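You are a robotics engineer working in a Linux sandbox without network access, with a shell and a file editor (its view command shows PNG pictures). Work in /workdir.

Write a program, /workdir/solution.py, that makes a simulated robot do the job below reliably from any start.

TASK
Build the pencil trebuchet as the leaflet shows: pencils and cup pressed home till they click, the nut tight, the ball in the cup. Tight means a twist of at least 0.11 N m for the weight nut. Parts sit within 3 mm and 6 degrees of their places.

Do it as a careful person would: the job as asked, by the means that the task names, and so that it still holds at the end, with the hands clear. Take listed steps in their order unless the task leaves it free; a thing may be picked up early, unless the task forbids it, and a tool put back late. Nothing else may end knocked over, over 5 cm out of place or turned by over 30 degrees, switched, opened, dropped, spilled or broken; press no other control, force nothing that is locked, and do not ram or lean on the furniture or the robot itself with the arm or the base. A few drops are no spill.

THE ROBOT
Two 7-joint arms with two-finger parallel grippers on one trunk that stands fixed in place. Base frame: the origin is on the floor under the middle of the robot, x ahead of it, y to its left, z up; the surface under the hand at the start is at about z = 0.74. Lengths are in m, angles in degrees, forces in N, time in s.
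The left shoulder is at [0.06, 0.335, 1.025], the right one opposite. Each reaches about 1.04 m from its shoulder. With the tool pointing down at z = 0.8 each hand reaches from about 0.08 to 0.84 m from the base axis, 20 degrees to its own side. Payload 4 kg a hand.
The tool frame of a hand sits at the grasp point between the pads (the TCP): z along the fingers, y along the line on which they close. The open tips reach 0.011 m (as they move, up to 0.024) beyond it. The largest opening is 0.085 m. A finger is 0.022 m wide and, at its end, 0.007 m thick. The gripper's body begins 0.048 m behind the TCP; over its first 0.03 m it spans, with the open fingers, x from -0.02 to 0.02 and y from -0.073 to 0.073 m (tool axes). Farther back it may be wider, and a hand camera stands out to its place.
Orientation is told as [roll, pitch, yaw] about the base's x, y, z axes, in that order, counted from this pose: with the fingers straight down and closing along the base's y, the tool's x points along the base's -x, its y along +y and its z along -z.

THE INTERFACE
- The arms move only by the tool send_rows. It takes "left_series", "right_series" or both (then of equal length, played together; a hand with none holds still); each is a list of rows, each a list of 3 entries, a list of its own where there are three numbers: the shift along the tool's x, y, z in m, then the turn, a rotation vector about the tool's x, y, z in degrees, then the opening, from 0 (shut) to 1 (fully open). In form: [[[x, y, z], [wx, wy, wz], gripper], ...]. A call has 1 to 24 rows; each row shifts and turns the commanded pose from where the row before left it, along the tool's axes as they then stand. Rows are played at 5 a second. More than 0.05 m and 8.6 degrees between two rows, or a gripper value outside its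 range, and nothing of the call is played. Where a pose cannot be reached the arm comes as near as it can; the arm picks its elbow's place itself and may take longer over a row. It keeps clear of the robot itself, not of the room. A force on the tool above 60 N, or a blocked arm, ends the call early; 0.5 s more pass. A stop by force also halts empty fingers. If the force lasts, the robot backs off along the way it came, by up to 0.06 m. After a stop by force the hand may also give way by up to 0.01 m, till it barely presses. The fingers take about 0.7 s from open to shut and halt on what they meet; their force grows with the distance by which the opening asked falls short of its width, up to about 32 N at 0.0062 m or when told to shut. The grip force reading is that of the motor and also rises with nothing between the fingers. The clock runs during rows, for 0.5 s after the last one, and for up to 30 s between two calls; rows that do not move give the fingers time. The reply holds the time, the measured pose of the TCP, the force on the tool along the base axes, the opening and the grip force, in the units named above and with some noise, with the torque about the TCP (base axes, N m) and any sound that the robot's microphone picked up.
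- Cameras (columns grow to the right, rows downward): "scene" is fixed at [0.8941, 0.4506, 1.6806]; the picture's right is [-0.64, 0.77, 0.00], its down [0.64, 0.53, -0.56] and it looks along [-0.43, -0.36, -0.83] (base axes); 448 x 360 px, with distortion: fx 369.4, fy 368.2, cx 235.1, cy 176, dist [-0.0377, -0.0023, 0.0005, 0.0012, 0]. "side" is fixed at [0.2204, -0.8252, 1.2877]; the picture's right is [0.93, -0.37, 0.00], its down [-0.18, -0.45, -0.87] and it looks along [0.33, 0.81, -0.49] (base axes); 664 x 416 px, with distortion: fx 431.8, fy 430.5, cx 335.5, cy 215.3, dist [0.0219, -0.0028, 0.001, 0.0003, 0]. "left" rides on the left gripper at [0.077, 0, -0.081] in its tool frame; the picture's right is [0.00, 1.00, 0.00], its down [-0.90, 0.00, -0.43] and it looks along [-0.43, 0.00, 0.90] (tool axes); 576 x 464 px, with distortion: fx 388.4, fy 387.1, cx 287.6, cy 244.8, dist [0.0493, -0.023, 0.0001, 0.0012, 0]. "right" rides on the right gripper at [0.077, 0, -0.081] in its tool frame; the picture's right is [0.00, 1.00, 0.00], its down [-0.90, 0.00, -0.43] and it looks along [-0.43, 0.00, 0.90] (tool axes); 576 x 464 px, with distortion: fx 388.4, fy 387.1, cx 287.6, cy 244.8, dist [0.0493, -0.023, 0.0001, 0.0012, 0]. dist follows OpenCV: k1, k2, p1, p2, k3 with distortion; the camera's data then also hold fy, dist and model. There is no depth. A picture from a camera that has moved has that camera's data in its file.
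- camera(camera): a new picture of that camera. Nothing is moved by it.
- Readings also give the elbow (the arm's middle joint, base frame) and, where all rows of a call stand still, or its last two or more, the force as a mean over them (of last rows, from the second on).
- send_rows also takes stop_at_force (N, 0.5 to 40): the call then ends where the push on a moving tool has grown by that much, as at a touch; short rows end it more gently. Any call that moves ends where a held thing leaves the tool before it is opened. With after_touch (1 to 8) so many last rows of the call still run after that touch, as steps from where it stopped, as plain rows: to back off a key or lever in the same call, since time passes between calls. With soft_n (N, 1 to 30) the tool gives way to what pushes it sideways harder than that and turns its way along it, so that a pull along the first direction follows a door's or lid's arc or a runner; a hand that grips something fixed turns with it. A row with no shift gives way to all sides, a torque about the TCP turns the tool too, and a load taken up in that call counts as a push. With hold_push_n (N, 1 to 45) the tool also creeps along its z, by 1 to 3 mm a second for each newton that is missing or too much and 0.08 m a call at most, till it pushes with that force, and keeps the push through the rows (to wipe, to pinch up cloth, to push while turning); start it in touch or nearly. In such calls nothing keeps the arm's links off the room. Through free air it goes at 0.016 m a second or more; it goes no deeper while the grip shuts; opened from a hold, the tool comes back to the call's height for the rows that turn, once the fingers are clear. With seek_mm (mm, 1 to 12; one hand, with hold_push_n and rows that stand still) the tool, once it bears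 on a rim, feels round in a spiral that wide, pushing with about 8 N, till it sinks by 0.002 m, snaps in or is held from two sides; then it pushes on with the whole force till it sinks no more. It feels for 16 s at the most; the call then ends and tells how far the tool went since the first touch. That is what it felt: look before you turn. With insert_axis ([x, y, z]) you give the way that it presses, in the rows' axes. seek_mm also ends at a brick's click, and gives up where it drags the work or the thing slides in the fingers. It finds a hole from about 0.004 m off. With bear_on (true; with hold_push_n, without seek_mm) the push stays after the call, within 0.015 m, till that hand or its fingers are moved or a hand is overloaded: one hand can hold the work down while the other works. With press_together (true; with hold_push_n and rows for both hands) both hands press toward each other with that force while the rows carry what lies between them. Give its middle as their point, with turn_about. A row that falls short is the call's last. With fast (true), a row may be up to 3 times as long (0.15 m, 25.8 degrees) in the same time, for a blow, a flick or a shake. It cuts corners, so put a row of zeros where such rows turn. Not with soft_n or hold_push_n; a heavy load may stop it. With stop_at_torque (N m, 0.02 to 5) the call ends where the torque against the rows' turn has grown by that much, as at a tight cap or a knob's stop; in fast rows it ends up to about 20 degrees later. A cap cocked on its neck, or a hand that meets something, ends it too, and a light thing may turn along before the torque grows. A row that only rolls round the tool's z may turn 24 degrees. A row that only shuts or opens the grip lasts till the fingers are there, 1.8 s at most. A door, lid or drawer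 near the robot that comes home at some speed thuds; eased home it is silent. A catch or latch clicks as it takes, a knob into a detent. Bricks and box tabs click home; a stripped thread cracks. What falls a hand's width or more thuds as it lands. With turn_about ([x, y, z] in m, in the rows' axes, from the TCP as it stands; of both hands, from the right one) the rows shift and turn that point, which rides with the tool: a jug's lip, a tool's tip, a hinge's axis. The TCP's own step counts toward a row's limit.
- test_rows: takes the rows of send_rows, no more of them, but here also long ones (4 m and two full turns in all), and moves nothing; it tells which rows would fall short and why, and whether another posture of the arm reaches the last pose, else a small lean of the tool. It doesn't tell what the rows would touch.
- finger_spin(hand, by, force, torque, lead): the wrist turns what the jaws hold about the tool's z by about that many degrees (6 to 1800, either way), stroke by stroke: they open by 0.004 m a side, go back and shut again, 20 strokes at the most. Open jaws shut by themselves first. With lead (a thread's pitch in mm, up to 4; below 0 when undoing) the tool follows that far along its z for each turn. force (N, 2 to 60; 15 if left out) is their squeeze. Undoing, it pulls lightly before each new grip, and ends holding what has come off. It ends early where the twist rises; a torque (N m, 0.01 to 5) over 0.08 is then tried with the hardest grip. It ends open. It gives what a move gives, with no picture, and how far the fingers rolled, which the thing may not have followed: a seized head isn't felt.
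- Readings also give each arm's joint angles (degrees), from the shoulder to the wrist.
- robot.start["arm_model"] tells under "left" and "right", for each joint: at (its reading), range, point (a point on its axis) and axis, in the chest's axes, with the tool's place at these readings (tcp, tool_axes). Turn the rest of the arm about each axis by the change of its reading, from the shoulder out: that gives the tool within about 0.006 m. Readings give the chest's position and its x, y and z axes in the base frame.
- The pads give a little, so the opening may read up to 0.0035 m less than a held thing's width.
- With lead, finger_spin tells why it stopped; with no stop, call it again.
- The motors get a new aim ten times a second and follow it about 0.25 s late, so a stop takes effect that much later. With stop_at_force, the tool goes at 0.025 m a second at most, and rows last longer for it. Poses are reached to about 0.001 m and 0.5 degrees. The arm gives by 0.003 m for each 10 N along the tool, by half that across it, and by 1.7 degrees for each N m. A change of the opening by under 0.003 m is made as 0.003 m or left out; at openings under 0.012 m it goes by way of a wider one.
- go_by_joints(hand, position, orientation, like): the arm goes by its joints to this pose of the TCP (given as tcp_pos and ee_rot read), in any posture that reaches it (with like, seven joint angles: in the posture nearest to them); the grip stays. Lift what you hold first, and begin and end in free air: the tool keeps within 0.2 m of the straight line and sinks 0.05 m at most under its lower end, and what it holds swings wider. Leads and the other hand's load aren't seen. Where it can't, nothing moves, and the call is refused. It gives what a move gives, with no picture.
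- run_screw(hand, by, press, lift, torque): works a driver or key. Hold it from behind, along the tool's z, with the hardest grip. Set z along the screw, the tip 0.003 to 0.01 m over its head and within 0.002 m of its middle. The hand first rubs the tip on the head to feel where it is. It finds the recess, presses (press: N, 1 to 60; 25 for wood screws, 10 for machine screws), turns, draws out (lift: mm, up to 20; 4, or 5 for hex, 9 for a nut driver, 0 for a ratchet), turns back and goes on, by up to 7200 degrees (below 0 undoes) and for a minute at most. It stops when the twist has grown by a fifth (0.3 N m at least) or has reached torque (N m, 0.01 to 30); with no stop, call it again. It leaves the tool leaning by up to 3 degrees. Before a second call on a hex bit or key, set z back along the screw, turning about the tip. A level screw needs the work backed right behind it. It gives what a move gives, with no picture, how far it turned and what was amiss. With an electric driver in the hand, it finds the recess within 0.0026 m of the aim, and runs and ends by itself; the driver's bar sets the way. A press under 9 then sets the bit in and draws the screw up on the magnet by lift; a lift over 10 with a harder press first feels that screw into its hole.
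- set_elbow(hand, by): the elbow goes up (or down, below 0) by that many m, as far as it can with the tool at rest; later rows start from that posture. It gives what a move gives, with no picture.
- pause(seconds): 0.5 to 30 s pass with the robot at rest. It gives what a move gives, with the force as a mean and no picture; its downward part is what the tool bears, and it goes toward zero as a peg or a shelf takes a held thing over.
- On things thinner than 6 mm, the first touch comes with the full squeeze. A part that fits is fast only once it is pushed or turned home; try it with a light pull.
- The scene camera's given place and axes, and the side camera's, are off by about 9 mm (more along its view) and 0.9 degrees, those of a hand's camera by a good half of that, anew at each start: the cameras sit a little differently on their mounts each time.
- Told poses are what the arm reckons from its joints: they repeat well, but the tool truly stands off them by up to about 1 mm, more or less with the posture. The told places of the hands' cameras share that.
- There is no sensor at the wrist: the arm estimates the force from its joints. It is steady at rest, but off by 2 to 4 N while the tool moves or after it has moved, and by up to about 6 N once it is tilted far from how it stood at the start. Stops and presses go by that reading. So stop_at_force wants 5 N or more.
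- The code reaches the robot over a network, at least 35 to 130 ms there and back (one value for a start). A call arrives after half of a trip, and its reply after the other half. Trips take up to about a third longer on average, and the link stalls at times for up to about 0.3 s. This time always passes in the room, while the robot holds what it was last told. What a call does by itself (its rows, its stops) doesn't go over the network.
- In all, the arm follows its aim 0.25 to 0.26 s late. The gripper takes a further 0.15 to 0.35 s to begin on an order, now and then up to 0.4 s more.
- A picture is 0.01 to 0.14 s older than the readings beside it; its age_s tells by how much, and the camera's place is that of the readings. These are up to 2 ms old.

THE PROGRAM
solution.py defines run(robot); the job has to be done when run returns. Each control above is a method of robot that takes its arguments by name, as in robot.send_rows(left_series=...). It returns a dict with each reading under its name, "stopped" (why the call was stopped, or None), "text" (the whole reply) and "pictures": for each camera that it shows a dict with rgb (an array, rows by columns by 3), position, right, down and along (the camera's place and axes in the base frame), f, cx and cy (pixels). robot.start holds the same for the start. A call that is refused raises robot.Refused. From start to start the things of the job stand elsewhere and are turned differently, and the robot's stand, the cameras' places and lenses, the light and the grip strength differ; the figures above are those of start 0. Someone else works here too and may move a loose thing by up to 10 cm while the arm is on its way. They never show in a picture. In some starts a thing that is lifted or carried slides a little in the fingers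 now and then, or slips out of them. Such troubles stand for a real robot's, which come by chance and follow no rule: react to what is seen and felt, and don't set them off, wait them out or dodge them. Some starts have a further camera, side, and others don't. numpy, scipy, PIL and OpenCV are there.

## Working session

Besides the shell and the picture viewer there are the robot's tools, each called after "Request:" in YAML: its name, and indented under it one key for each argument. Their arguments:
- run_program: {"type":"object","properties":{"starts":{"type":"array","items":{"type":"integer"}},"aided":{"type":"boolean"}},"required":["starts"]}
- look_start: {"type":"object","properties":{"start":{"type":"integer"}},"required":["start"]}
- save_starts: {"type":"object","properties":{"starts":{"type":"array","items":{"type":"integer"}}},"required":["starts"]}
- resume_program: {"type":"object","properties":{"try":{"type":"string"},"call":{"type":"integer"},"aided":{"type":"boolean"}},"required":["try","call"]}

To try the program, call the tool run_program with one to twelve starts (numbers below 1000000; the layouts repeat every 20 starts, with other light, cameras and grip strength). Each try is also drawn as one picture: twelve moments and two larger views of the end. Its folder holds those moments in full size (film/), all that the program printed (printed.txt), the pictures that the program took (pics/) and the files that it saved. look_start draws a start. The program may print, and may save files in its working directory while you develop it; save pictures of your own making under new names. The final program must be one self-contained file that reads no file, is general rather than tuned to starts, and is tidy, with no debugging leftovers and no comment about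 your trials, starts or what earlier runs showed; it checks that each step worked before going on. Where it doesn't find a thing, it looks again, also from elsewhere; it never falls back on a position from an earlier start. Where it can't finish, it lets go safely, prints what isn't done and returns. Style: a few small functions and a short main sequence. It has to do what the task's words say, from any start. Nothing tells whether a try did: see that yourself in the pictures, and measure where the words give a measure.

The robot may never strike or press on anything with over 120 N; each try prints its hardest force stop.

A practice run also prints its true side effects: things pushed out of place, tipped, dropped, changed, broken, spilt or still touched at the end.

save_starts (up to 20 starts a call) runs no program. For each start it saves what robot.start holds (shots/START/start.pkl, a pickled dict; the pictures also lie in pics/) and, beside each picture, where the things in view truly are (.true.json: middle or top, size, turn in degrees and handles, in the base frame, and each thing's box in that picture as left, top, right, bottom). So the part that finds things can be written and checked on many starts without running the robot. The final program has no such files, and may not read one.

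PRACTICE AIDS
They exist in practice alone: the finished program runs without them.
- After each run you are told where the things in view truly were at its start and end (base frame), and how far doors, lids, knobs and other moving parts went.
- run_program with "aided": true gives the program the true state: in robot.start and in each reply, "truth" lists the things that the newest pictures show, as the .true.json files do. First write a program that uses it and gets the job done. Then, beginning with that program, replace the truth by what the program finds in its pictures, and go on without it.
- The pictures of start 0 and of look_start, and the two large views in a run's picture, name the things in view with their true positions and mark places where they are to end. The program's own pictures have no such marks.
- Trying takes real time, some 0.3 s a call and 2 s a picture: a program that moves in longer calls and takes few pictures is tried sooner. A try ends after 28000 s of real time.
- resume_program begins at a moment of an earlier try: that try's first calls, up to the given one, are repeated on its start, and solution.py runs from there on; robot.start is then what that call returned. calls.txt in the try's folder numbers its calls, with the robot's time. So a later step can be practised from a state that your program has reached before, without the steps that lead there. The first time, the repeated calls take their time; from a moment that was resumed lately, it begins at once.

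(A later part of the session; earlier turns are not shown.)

```bash
cd /workdir; ls; ls src dev runs; wc -l src/*.py dev/*.py; cat src/a_geom.py src/b_parts.py
```

```text
dev
pics
runs
shots
solution.py
src
start0
dev:
cal0.pkl
common.py
core1.py
e1.py
fix.pkl
hook.py
lib0.py
mk.py
mont.py
off.py
survey0.py
t_cal.py
t_d2.py
t_d3.py
t_det.py
t_dim.py
t_fing.py
t_fix.py
t_h.py
t_ik.py
t_kin.py
t_m.py
t_p.py
vis1.py

runs:
002_start0
003_start0
004_start0
006_start1
006_start2
006_start3
006_start4
008_start0
008_start5
009_start0
010_start20
011_start20
011_start21
011_start22
011_start23
011_start24
011_start28
011_start30
011_start31
011_start32
011_start36
012_start22
013_start20
014_start20
015_start20
016_start20
017_start20
018_start25
018_start27
018_start40

src:
a_geom.py
b_parts.py
c_vision.py
d_find.py
e_hand.py
f_cell.py
g_carry.py
h_job.py
   165 src/a_geom.py
    72 src/b_parts.py
   178 src/c_vision.py
   115 src/d_find.py
   194 src/e_hand.py
   146 src/f_cell.py
   144 src/g_carry.py
   138 src/h_job.py
    16 dev/common.py
    67 dev/core1.py
    15 dev/e1.py
    91 dev/hook.py
    56 dev/lib0.py
     9 dev/mk.py
    18 dev/mont.py
    62 dev/off.py
    71 dev/survey0.py
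    18 dev/t_cal.py
    21 dev/t_d2.py
    39 dev/t_d3.py
    27 dev/t_det.py
    51 dev/t_dim.py
    20 dev/t_fing.py
    17 dev/t_fix.py
    11 dev/t_h.py
    24 dev/t_ik.py
     8 dev/t_kin.py
    18 dev/t_m.py
    12 dev/t_p.py
   180 dev/vis1.py
  2003 total
"""Builds the pencil trebuchet with two arms and their hand cameras.

Every part is a small solid model. Its pose comes from fitting the model's edges to pictures, and the
same models make the height map on which grasps and paths are planned. Lengths are in mm, angles in degrees.
"""
from collections import namedtuple
from functools import lru_cache

import cv2
import numpy as np
from scipy.optimize import least_squares
from scipy.spatial.transform import Rotation

X, Y, Z = np.eye(3)
SAME = np.eye(4)
TABLE = 740.0


class Trouble(Exception):
    """A step did not go as planned."""


# ---------------------------------------------------------------- poses

def unit(v):
    return v / (np.linalg.norm(v, axis=-1, keepdims=True) + 1e-12)


def shift(p):
    T = np.tile(SAME, np.shape(p)[:-1] + (1, 1))
    T[..., :3, 3] = p
    return T


def at(x=0.0, y=0.0, z=0.0):
    return shift([x, y, z])


def turn(axis, angle=1.0):
    v = np.multiply.outer(np.asarray(angle, float), axis)
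    T = shift(0 * v)
    T[..., :3, :3] = Rotation.from_rotvec(v.reshape(-1, 3), degrees=True).as_matrix().reshape(v.shape + (3,))
    return T


def nudge(v):
    T = shift(v[:3])
    T[:3, :3] = cv2.Rodrigues(np.radians(v[3:6]))[0]
    return T


def inv(T):
    return np.linalg.inv(T)


def apply(T, points):
    return points @ np.swapaxes(T[..., :3, :3], -1, -2) + (T[..., None, :3, 3] if T.ndim > 2 else T[:3, 3])


def rotvec(T):
    return Rotation.from_matrix(T[..., :3, :3]).as_rotvec(degrees=True)


def angle(a, b):
    return np.degrees(np.arccos(np.clip(np.sum(a * b, -1), -1, 1)))


def apart(A, B):
    return np.linalg.norm(A[..., :3, 3] - B[..., :3, 3], axis=-1)


def combine(*families):
    """Every product of one pose from each family."""
    poses = SAME[None]
    for family in families:
        poses = (poses[:, None] @ np.reshape(family, (-1, 4, 4))).reshape(-1, 4, 4)
    return poses


# ---------------------------------------------------------------- solid models

class Solid:
    """A convex body: an anticlockwise outline, scaled at a row of heights."""

    def __init__(self, outline, profile, T=SAME):
        outline = np.array(outline, float)
        V = np.array([apply(T, np.c_[outline * k, np.full(len(outline), z)]) for k, z in profile])
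        W = np.roll(V, -1, 1)
        side = unit(np.cross(W[:-1] - V[:-1], V[1:] - V[:-1]))
        cap = np.broadcast_to(T[:3, 2], side[:1].shape)
        N = np.concatenate([-cap, side, cap])
        planes = np.dstack([N, -np.sum(N * np.concatenate([V[:1], V]), 2)])
        self.planes = np.vstack([planes[0, :1], *planes[1:-1], planes[-1, :1]])
        self.corners = V.reshape(-1, 3)
        a, b = np.vstack([*V, *V[:-1]]), np.vstack([*W, *V[1:]])
        n1, n2 = np.vstack([*N[:-1], *np.roll(side, 1, 1)]), np.vstack([*N[1:], *side])
        count = np.ceil(np.linalg.norm(b - a, axis=1) ** 0.75 / 1.6).astype(int)
        i = np.repeat(np.arange(len(a)), count)
        t = np.concatenate([(np.arange(c) + 0.5) / c for c in count])[:, None]
        self.edges = np.stack([a[i] + t * (b - a)[i], unit(b - a)[i], n1[i], n2[i]], 1)

    def depth(self, points):
        return points @ self.planes[:, :3].T + self.planes[:, 3]


def circle(n=24):
    a = np.arange(n) * 2 * np.pi / n
    return np.c_[np.cos(a), np.sin(a)]


def lathe(*profile, T=SAME):
    return Solid(circle() * 1.006, profile, T)


def rod(r, z0, z1, T=SAME):
    return lathe((r, z0), (r, z1), T=T)


def prism(outline, z0, z1, T=SAME):
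    return Solid(outline, [(1, z0), (1, z1)], T)


def box(x0, x1, y0, y1, z0, z1, T=SAME):
    return prism([(x0, y0), (x1, y0), (x1, y1), (x0, y1)], z0, z1, T)


def rim(r, T):
    """The edge of a hole in a face that looks along z."""
    c = np.c_[circle(), np.zeros(24)]
    up = np.tile(T[:3, 2], (24, 1))
    return np.stack([apply(T, c * r), np.cross(up, c @ T[:3, :3].T), up, 0 * up], 1)


class Shape:
    """Solids and hole rims. Each edge sample holds its place, its direction and the normals of its two faces."""

    def __init__(self, solids, rims=()):
        self.solids = solids
        bare = []
        for solid in solids:
            edges = solid.edges
            for other in solids:
                if other is not solid:
                    edges = edges[other.depth(edges[:, 0]).max(1) > 0.01]
            bare.append(edges)
        self.edges = np.concatenate(bare + list(rims))
        self.points = self.edges[:, 0]
        self.middle = (self.points.min(0) + self.points.max(0)) / 2
        self.radius = np.linalg.norm(self.points - self.middle, axis=1).max()

    def hides(self, points, eye, grow=-0.15):
        hidden = np.zeros(len(points), bool)
        for solid in self.solids:
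            a, b = solid.depth(points) - grow, solid.depth(eye) - grow
            t = a / (a - b + 1e-12)
            hidden |= ~((a > 0) & (b > 0)).any(1) & (np.where(a > 0, t, 0).max(1) < np.where(b > 0, t, 1).min(1))
        return hidden

    def contour(self, eye):
        """The edge samples that show from the eye."""
        P, _, n1, n2 = self.edges.transpose(1, 0, 2)
        f1, f2 = np.sum(n1 * (eye - P), 1) > 0, np.sum(n2 * (eye - P), 1) > 0
        edges = self.edges[(f1 != f2) | (f1 & (np.sum(n1 * n2, 1) < 0.88))]
        sunk = ~edges[:, 3].any(1)
        return edges[~self.hides(edges[:, 0] + 3 * unit(eye - edges[:, 0]) * sunk[:, None], eye)]


# ---------------------------------------------------------------- the things of the job

HOLES = np.array([[24.0 * i, 42 * j, 0] for i in (-1, 1) for j in (-1, 1)])
SOCKET, STUD, PEG = at(70), at(70), at(-149)
ACROSS = turn(X, 90)
RACK = [at(115, y) for y in (-78, -26, 26, 78)]
PEAK = [(4, 25.4), (19.6, 25.4), (11, 38.5), (7.5, 38.5), (4, 31.6)]

FLIP, HALF, ROUND = turn(X, [0, 180]), turn(Z, [0, 180]), turn(Z, np.arange(0, 360, 15))

SHAPES = {
    'base': Shape([box(-125, 125, -70, 70, -20.3, 0)], [rim(4.2, shift(h - Z)) for h in HOLES] + [rim(14.6, SOCKET)]),
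    'left tray': Shape([box(-150, 150, -110, 110, -9, 0), box(100, 130, -100, 100, 0, 26)]
                       + [rod(3.4, 0, 11.4, at(-65) @ slot) for slot in RACK]
                       + [box(-84.5, 6, y - 4, y + 4, 0, 8.4) for y in (5, 55)]),
    'right tray': Shape([box(-150, 150, -110, 110, -9, 0), box(55, 65, 43, 75, 0, 11), box(-65, -55, 43, 75, 0, 15),
                         rod(10.5, 0, 4, at(-95, -5)), rod(17.3, 0, 4.3, at(110, -70))]),
    'leaflet': Shape([box(0, 297, -210, 210, -2, 0, at(z=5) @ turn(Y, -60))]),
    'pencil': Shape([rod(3.55, 0, 156.3), rod(3.7, 156.3, 167.2), rod(3.3, 167.2, 174.2)]),
    'grip': Shape([rod(7.9, -17, 17)], [rim(4.5, side @ at(z=17)) for side in FLIP]),
    'brace': Shape([box(-55, 55, -10, 10, -5.5, 5.5)], [rim(4.4, side @ at(x, 0, 4.4)) for side in FLIP for x in (-42, 42)]),
    'block': Shape([box(-35, 35, -9, 9, 0, 25.4)] + [prism(PEAK, -9, 9, side @ ACROSS) for side in HALF],
                   [rim(5.7, at(x) @ FLIP[1]) for x in (-24, 24)]),
    'prop': Shape([lathe((13.8, 0), (13.8, 10), (7.6, 14.2)), rod(5.6, 14.2, 157), lathe((6.1, 157), (8.8, 163), (8.8, 171))]),
    'arm': Shape([box(-20, 89.8, -8.8, 8.8, -5.8, 5.8), box(-158, -20, -5.8, 5.8, -2.6, 2.6), rod(3.3, -55, 55, ACROSS),
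                  rod(6.9, 26.9, 31.1, ACROSS), rod(6.9, -31.1, -26.9, ACROSS),
                  rod(17, 5.8, 9.3, STUD), lathe((3, 9.3), (3, 52.7), (2, 53.9), T=STUD), rod(2.8, 2.6, 7.7, PEG)]),
    'weight': Shape([rod(16.7, -4.5, 4.5)], [rim(3.6, side @ at(z=3.4)) for side in FLIP]),
    'nut': Shape([rod(6.8, 0, 5), rod(12.9, 5, 13.7)], [rim(3.4, at(z=13.2)), rim(3.4, FLIP[1])]),
    'cup': Shape([rod(7, 0, 6.8), rod(14.9, 6.8, 20.1)], [rim(13.4, at(z=20.1))]),
    'ball': Shape([lathe(*[(11 * np.cos(a), 11 * np.sin(a)) for a in np.radians(np.arange(-80, 81, 20))])]),
}

# Ranges of hue and of saturation (%), once the picture is balanced on the base's wood.
COLOURS = {'pencil': (70, 165, 25, 100), 'grip': (18, 35, 58, 100), 'brace': (38, 56, 14, 36), 'block': (200, 235, 35, 100),
           'prop': (-10, 20, 35, 100), 'arm': (33, 43, 26, 45), 'weight': (-60, 300, 0, 18), 'nut': (43, 58, 38, 100),
           'cup': (43, 58, 42, 100), 'ball': (34, 45, 39, 60)}


def lying(axis, tilts, step, span=360):
    return combine(turn(Z, np.arange(0, span, step)), turn(axis, tilts))


# The ways in which a loose part may rest.
RESTS = {'pencil': lying(X, [90], 4), 'prop': np.r_[[SAME], lying(X, [88], 4)], 'arm': lying(X, [0], 4),
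         'grip': np.r_[[SAME], lying(X, [60, 90], 15)], 'brace': lying(X, [0, 90], 6, 180),
         'block': lying(X, [-90, -45, 0, 45, 90], 8, 180), 'weight': np.r_[[SAME], lying(X, [25], 45)],
         'nut': np.r_[FLIP, lying(X, [25, 90], 30)], 'cup': np.r_[FLIP, lying(X, [25, 90], 30)], 'ball': SAME[None]}


COUNTS = {'pencil': 4, 'prop': 1, 'arm': 1, 'brace': 2, 'grip': 4, 'block': 2, 'nut': 1, 'cup': 1, 'weight': 3, 'ball': 1}

# The turns that leave a part the same.
SYMMETRY = {'pencil': ROUND, 'grip': combine(ROUND, FLIP), 'brace': combine(HALF, FLIP), 'block': HALF, 'prop': ROUND,
            'arm': SAME[None], 'weight': combine(ROUND, FLIP), 'nut': ROUND, 'cup': ROUND, 'ball': ROUND}

# Where the pads may meet a part (they close along y), its width there, and how far the tips may reach past that point.
HOLDS = {'pencil': [(at(z=158), 7.2, [16])], 'grip': [(at(z=12), 15.8, [9]), (SAME, 15.8, [10, 6])], 'brace': [(SAME, 20, [6, 3])],
         'block': [(at(z=14), 18, [9, 4, 0]), (at(z=13) @ turn(Z, 90), 70, [9, 5, 2])], 'prop': [(at(z=165), 17.6, [14])],
         'arm': [(at(x) @ side, 17.6, [6, 3]) for x in (22, 36) for side in HALF], 'weight': [(SAME, 33.4, [2.5, 0.5, -1])],
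         'nut': [(at(z=9.5), 26, [5, 2.5, 0.5])], 'cup': [(at(z=13.5), 29.8, [6, 2])], 'ball': [(SAME, 22, [4])]}


class Thing:
    def __init__(self, kind, pose, shape=None):
        self.kind, self.pose, self.shape = kind, pose, shape or SHAPES[kind]

    @property
    def middle(self):
        return apply(self.pose, self.shape.middle)
```

```bash
cd /workdir; cat src/e_hand.py src/f_cell.py
```

```text
# ---------------------------------------------------------------- moving

DOWN = np.diag([-1.0, 1.0, -1.0, 1.0])
LENS = turn(Y, -25.4) @ turn(Z, 90)
ROOM = 4.0
BULK = Shape([box(-55, 105, -75, 75, -330, -48)])


def fill(x, y0, y1, z0, z1, step):
    """Points through a box and through its mirror image in y."""
    axes = [np.linspace(a, b, int(np.ceil((b - a) / step)) + 1) for a, b in (x, (y0, y1), (z0, z1))]
    points = np.stack(np.meshgrid(*axes), -1).reshape(-1, 3)
    return np.vstack([points, points * [1, -1, 1]])


@lru_cache(None)
def envelope(width, room):
    """Points of the fingers, as they close on a width from some room on each side, and points of the hand behind them."""
    w, t = width / 2, tip(width)
    tips = [fill((-11, 11), w, w + room + 7.5, t, t, 3), fill((-11, 11), w, w + room + 13, t - 36, t - 6, 6)]
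    body = [fill((-15, 15), w + 10, w + room + 26, t - 40, t - 40, 10), fill((-20, 20), 5, 62 + w / 4, -72, -48, 12),
            fill((-52, 38), 6, 18, -122, -82, 14), fill((-28, 28), 30, 30, -150, -98, 14), fill((68, 103), 5, 15, -118, -84, 12),
            fill((38, 80), 7, 48, -175, -140, 15), fill((-45, 45), 15, 45, -350, -170, 30)]
    return np.vstack(tips), np.vstack(body)


def between(A, B, step, other_way=False):
    """Poses from A to B in steps that a row allows; the tool swings the short way and rolls either way."""
    swing = A[:3, :3].T @ unit(np.cross(A[:3, 2], B[:3, 2])) * angle(A[:3, 2], B[:3, 2])
    roll = rotvec(inv(A @ turn(swing)) @ B)[2]
    roll -= np.copysign(360, roll) * other_way
    count = int(max(apart(A, B) / step, np.hypot(np.linalg.norm(swing), roll) / 8) + 0.999) or 1
    k = np.arange(1, count + 1) / count
    return shift(np.outer(k, B[:3, 3] - A[:3, 3])) @ A @ turn(swing, k) @ turn(Z, roll * k)


class Hand:
    def __init__(self, robot, name):
        self.robot, self.name, self.side = robot, name, 1 if name == 'left' else -1
        self.model = {key: np.array(value) for key, value in robot.start['arm_model'][name].items()}
        self.model['point'] = 1000 * (self.model['point'] + robot.start['chest position'])
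        self.mount, self.balance, self.wall = at(77, 0, -81) @ LENS, np.ones(3), 550.0
        self.opening, self.part, self.held, self.busy = 85.0, None, None, False
        self.read(robot.start)
        self.first = self.aim = self.pose

    def read(self, reply):
        roll, pitch, yaw = reply[self.name + '_ee_rot']
        self.pose = shift(np.multiply(reply[self.name + '_tcp_pos'], 1000)) @ turn(Z, yaw) @ turn(Y, pitch) @ turn(X, roll) @ DOWN
        self.width, self.force = 1000 * reply[self.name + '_grip_width'], np.array(reply[self.name + '_ft_force'])
        self.joints = np.array(reply[self.name + '_joint angles'])
        if self.part:
            self.part.pose = self.pose @ self.held
        return reply

    def posture(self, T):
        """With the elbow at its top: the wrist's distance from the shoulder, its bend and its roll."""
        z = T[..., :3, 2]
        span = T[..., :3, 3] - 310 * z - self.model['point'][1]
        length, u = np.linalg.norm(span, axis=-1, keepdims=True), unit(span)
        a = np.minimum((421 ** 2 - 314 ** 2 + length ** 2) / (2 * length), 421)
        forearm = unit(span - a * u - np.sqrt(421 ** 2 - a * a) * unit(Z - u[..., 2:] * u))
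        roll = np.arctan2(np.sum(forearm * T[..., :3, 1], -1), np.sum(forearm * T[..., :3, 0], -1))
        return length[..., 0], angle(forearm, z), np.degrees(roll)

    def strain(self, T):
        """0 for a pose that is easy to hold, 1 at the edge of what the arm may do."""
        length, bend, roll = self.posture(T)
        wrist_y = T[..., 1, 3] - 310 * T[..., 1, 2]
        return np.max([(length - 660) / 60, (360 - length) / 60, (bend - 90) / 20, (30 - bend) / 18, (abs(roll) - 130) / 30,
                       (wrist_y - self.wall + 130) / 50, (T[..., 1, 3] - self.wall + 150) / 45,
                       (-self.side * T[..., 1, 3] - 100) / 130, 0 * length], 0)

    def linkage(self, joints):
        M, points, axes = SAME, [], []
        for point, axis, by in zip(self.model['point'], self.model['axis'], joints - self.model['at']):
            points.append(apply(M, point))
            axes.append(M[:3, :3] @ axis)
            step = nudge(np.r_[0, 0, 0, axis * by])
            step[:3, 3] = point - step[:3, :3] @ point
            M = M @ step
        return M @ self.first, np.array(points), np.array(axes)

    def can_follow(self, poses):
        """Plays the poses on the arm's model, with the least joint motion, and watches the joints' ends and the wall."""
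        joints, (low, high) = self.joints, self.model['range'].T
        for goal in poses:
            for _ in range(2):
                T, points, axes = self.linkage(joints)
                J = np.vstack([np.cross(axes, T[:3, 3] - points).T / 1000, axes.T])
                error = np.r_[(goal[:3, 3] - T[:3, 3]) / 1000, cv2.Rodrigues(goal[:3, :3] @ T[:3, :3].T)[0].ravel()]
                joints = joints + np.degrees(J.T @ np.linalg.solve(J @ J.T + 1e-5 * np.eye(6), error))
            spare = np.minimum(joints - low, high - joints)
            if (spare < np.minimum(np.minimum(self.joints - low, high - self.joints) - 1, [4, 4, 4, 6, 4, 4, 4])).any() \
                    or apart(T, goal) > 8 or points[2:, 1].max() > self.wall - 60:
                return False
        return True

    def send(self, poses, **how):
        """Plays poses as rows. Returns whether a touch that was asked for ended them."""
        self.said = ''
        for first in range(0, len(poses), 24):
            rows = []
            for T in poses[first:first + 24]:
                step, self.aim = inv(self.aim) @ T, T
                rows.append([(step[:3, 3] / 1000).tolist(), rotvec(step).tolist(), min(self.opening / 85, 1.0)])
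            reply = self.read(self.robot.send_rows(**{self.name + '_series': rows}, **how))
            self.said, stopped = self.said + reply['text'], reply['stopped'] or ''
            if 'as was asked' in stopped:
                way = unit(self.aim[:3, :3] @ step[:3, 3])
                self.aim = shift(way * ((self.pose - self.aim)[:3, 3] @ way)) @ self.aim
                return True
            if stopped or 'out of reach' in self.said:
                self.aim = self.pose
                raise Trouble('a part slipped out of the fingers' if 'left the tool' in stopped else f'the {self.name} arm was held up')
        return False

    def move(self, T, step=30, **how):
        return self.send(between(self.aim, T, step), **how)

    def settle(self, T, point=0 * Z, way=Z):
        """Brings a point of the tool frame to where it is at pose T. The arm ignores small corrections and its joints
        stick, so each try backs off a little and comes in the same way again."""
        aim, aside = T, 2.6 * unit(np.cross(way, [1, 0.4 * self.side, 0]))
        aside = aside + np.cross(way, aside)
        for _ in range(4):
            self.send([*between(self.aim, shift(6 * way + aside) @ aim, 10), *shift(np.outer([6, 3, 0], way)) @ aim])
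            off = apply(T, point) - apply(self.pose, point)
            if np.linalg.norm(np.cross(off, way)) < 0.25:
                break
            aim = shift(off) @ aim

    def set_opening(self, opening):
        self.opening = opening
        self.send([self.aim])

    def look(self):
        self.read(self.robot.pause(seconds=0.5))
        return View(self.robot.camera(camera=self.name)['pictures'][self.name], self)

    def gap(self, poses, heights):
        """How far the hand and its load stay over everything, with a wide berth."""
        width = round(self.width if self.part else max(self.width, self.opening))
        points = list(envelope(width, 0)) + ([apply(self.held, self.part.shape.points[::3])] if self.part else [])
        return heights.gap(apply(poses, np.vstack(points)), 12)

    def route(self, T, bend, other_way, heights):
        """A path to a pose, bent aside, that rises once, as far as needed, and comes down once."""
        level = np.r_[[self.aim], between(self.aim, T, 12, other_way)]
        level = shift(np.outer(np.sin(np.linspace(0, np.pi, len(level))), bend)) @ level
        need = np.maximum(0, 12 - self.gap(level, heights))
        need = np.maximum(need, np.maximum(np.r_[need[1:], 0], np.r_[0, need[:-1]]))
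        lift = np.minimum(np.maximum.accumulate(need), np.maximum.accumulate(need[::-1])[::-1])
        lifted = shift(np.outer(lift, Z)) @ level
        path = [self.aim]
        for i, pose in enumerate(lifted):
            ends = i in (0, len(lifted) - 1)
            if ends or len(between(path[-1], lifted[i + 1], 35)) > 1 or abs(lift[i + 1] + lift[i - 1] - 2 * lift[i]) > 8:
                path += list(between(path[-1], pose, 20 if i == 0 else 35)) + [pose] * int(ends and lift[i] > 0)
        return np.array(path[1:] + list(between(path[-1], T, 15)))

    def way(self, T, heights):
        """A path that the arm can follow over and round whatever is in the way, or None."""
        short = abs(self.posture(T)[2] - self.posture(self.aim)[2]) < 180
        for other_way in (not short, short):
            for sizes in ([0], [70, 160]):
                paths = [self.route(T, size * side, other_way, heights) for size in sizes for side in (-X, Y, -Y, X)[:1 + size]]
                for path in sorted(paths, key=lambda p: apart(p[1:], p[:-1]).sum()):
                    if path[:, 2, 3].max() < 1250 and path[:, 0, 3].min() > 150 and self.can_follow(path):
                        return path

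    def travel(self, T, heights):
        path = self.way(T, heights)
        if path is None:
            self.raise_elbow(0)
            path = self.way(T, heights)
        if path is None:
            raise Trouble(f'the {self.name} arm has no way to where it should go')
        self.send(path)
        self.raise_elbow(0.25)

    def raise_elbow(self, slack):
        """The elbow wanders as the arm works; this puts it back on top."""
        if abs(np.prod(np.sin(np.radians(self.joints[1:3])))) > slack:
            self.read(self.robot.set_elbow(hand=self.name, by=0.1))

    def viewpoints(self, target, distance):
        """Tool poses from which the camera faces the target, and what each costs."""
        poses = combine(shift(target), ROUND, turn(Y, np.arange(-20, 31, 10)), turn(X, [-15, 0, 15]),
                        DOWN @ LENS @ at(z=-distance) @ inv(self.mount))
        strain = self.strain(poses)
        return poses, 3 * strain + 20 * (strain > 1)


# ---------------------------------------------------------------- the table

UNKNOWN = [Thing('unknown', SAME, Shape([box(250, 990, -700, 770, TABLE, 1003)]))]
FIXTURES = {'left tray': (at(-15, 275, -13), 70), 'right tray': (at(-15, -275, -13), 70), 'leaflet': (at(200, 20, -22), 90)}

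# Where the trays have seats for the long parts.
SEATS = {'left tray': [('pencil', slot @ at(z=1.5)) for slot in RACK]
         + [('brace', at(x, 30, 13.7) @ turn(Z, 90)) for x in (-67, -12)],
         'right tray': [('prop', at(110, -70)), ('arm', at(30, 60, 17.7))]}


class Cell:
    """Both hands and what is known of the table: the fixtures, the loose parts and the parts that are built in."""

    def __init__(self, robot):
        self.hands = self.left, self.right = Hand(robot, 'left'), Hand(robot, 'right')
        self.fixtures, self.loose, self.built = {}, [], []
        self.lost_at = np.array([490, 0, TABLE])

    def things(self, *kinds):
        return [thing for thing in [*self.fixtures.values(), *self.built, *self.loose] if not kinds or thing.kind in kinds]

    def heights(self, without=None, besides=()):
        return Heights([thing for thing in self.things() or UNKNOWN if thing is not without] + list(besides), self.left.wall)

    def other(self, hand):
        return self.right if hand is self.left else self.left

    def park(self, hand):
        rest = at(470, 400 * hand.side, 1040) @ turn(Z, 180) @ DOWN
        if apart(hand.aim, rest) > 5:
            hand.travel(rest, self.heights(besides=[Thing('hand', self.other(hand).pose, BULK)]))

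    def room_for(self, hand):
        """Parks the other hand unless it is at work, and returns the heights that this one has to keep over."""
        other = self.other(hand)
        if not (other.part or other.busy):
            self.park(other)
        return self.heights(besides=[Thing('hand', other.pose, BULK)])

    def look_at(self, hand, target, distance, bias=None):
        """A view of the target, from above unless a bias prefers other poses."""
        heights, (poses, cost) = self.room_for(hand), hand.viewpoints(target, distance)
        slant, roll = angle((poses @ hand.mount)[:, :3, 2], -Z), hand.posture(poses)[2]
        cost += bias(poses, slant, roll) if bias else slant / 15 + abs(roll - hand.posture(hand.aim)[2]) / 200
        for T in poses[np.argsort(cost)[:150]]:
            if hand.gap(T[None], heights)[0] > 12 and hand.way(T, heights) is not None:
                hand.travel(T, heights)
                return hand.look()
        raise Trouble(f'the {hand.name} camera finds no place to look from')


def sweep(cell, hand, middle, distance=430):
    """Views of the hand's side of the table."""
    for x, y in [(-110, 20), (-110, 230), (-60, 400), (160, 400), (160, 230), (160, 20)]:
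        yield cell.look_at(hand, np.array([middle[0] + x, middle[1] + y * hand.side, TABLE]), distance)


def views_round(cell, hand, target):
    """Views of one point that differ as much as they can."""
    views = []
    for wanted, distance in [(0, 250), (80, 170), (150, 240), (0, 170), (-80, 240), (-150, 170)]:
        def bias(poses, slant, roll):
            novelty = np.min([angle(poses[:, :3, 2], T[:3, 2]) + angle((poses @ LENS)[:, :3, 2], (T @ LENS)[:3, 2]) / 2
                              for T in [DOWN] + [view.tool for view in views]], 0)
            return (abs(roll + wanted * hand.side) - novelty) / 30 + np.maximum(slant - 35, 0) / 5

        views.append(cell.look_at(hand, target, distance, bias))
    return views


def spot_base(cell):
    for x, y in [(490, 30), (420, 100), (560, 100), (560, -60), (420, -60), (490, 220), (490, -180)]:
        base = find_base(cell.look_at(cell.left if y > 0 else cell.right, np.array([x, y, TABLE]), 430))
        if base is not None:
            return flat(base)
    raise Trouble('the base is not to be seen')


def place_fixtures(cell, views, base):
    """Finds the trays and the leaflet round the base, and takes the trays' seats as filled."""
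    cell.fixtures, cell.loose = {'base': Thing('base', base)}, []
    for kind, (guess, reach) in FIXTURES.items():
        pose = find_fixture(views, SHAPES[kind], shift(base[:3, 3]) @ guess, reach, reach)[0]
        cell.fixtures[kind] = Thing(kind, pose)
        cell.loose += [Thing(part, pose @ seat) for part, seat in SEATS.get(kind, [])]


def discover(cell, views, kind, fresh):
    """Adds the missing parts of a kind that show in the fresh ones among these views."""
    ground = Heights(cell.fixtures.values(), 9999)
    middle = np.mean([tray.middle for tray in cell.things('left tray', 'right tray')], 0)
    tried = [(thing.middle, 12) for thing in cell.loose + cell.built]
    found = []
    for view in views:
        view.covers = cell.things('leaflet')
    for view in fresh:
        for uv in clues(view, kind):
            spot = view.on_level(uv[None], TABLE + 12)[0]
            if not (-205 < spot[0] - middle[0] < 360 and -560 < spot[1] - middle[1] < 620) or ground.under(spot) > TABLE + 40:
                continue
            spot = view.on_level(uv[None], ground.under(spot) + 10)[0]
            near = sorted((v for v in views if v.shows(spot[None])[0]), key=lambda v: np.linalg.norm(v.pose[:3, 3] - spot))[:3]
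            if near and all(np.linalg.norm(spot - point) > radius for point, radius in tried):
                pose, merit = recognise(near, kind, spot, ground)
                found.append((merit, Thing(kind, pose)))
                tried.append((found[-1][1].middle, SHAPES[kind].radius + 3) if merit > 0.48 else (spot, 8))
    for merit, part in sorted(found, key=lambda f: -f[0]):
        if merit > 0.48 and len(cell.things(kind)) < COUNTS[kind] and all(
                np.linalg.norm(part.middle - other.middle) > 7 for other in cell.loose):
            cell.loose.append(part)


def search(cell, kind, near):
    """Looks for a missing part round a point, then all over the table."""
    def looks():
        for offset, distance in [(0 * X, 330), (-90 * X, 300), (90 * X, 300), (110 * Y, 300), (-110 * Y, 300)]:
            target = np.r_[(near + offset)[:2], TABLE]
            yield cell.look_at(cell.left if target[1] > base[1] else cell.right, target, distance)
        for offset, distance in [(0 * X, 430), (40 * X, 330)]:
            for hand in cell.hands:
                yield from sweep(cell, hand, base + offset, distance)

    base, count, views = cell.fixtures['base'].middle, len(cell.loose), []
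    for view in looks():
        views.append(view)
        discover(cell, views[-4:], kind, [view])
        if len(cell.loose) > count:
            return
    raise Trouble(f'a {kind} is not to be found')


def survey(cell):
    """Finds everything on the table and calibrates both hand cameras on the base."""
    base = spot_base(cell)
    views = [view for hand in cell.hands for view in sweep(cell, hand, base[:3, 3])]
    place_fixtures(cell, views, base)
    for hand in cell.hands[::-1]:
        close = views_round(cell, hand, base[:3, 3])
        base = calibrate(hand, close + [view for view in views if view.hand is hand], base)
    place_fixtures(cell, views, base)
    cell.left.wall = cell.fixtures['left tray'].middle[1] + 355
    for kind in ('grip', 'block', 'nut', 'cup', 'ball', 'weight'):
        discover(cell, views, kind, views)
```

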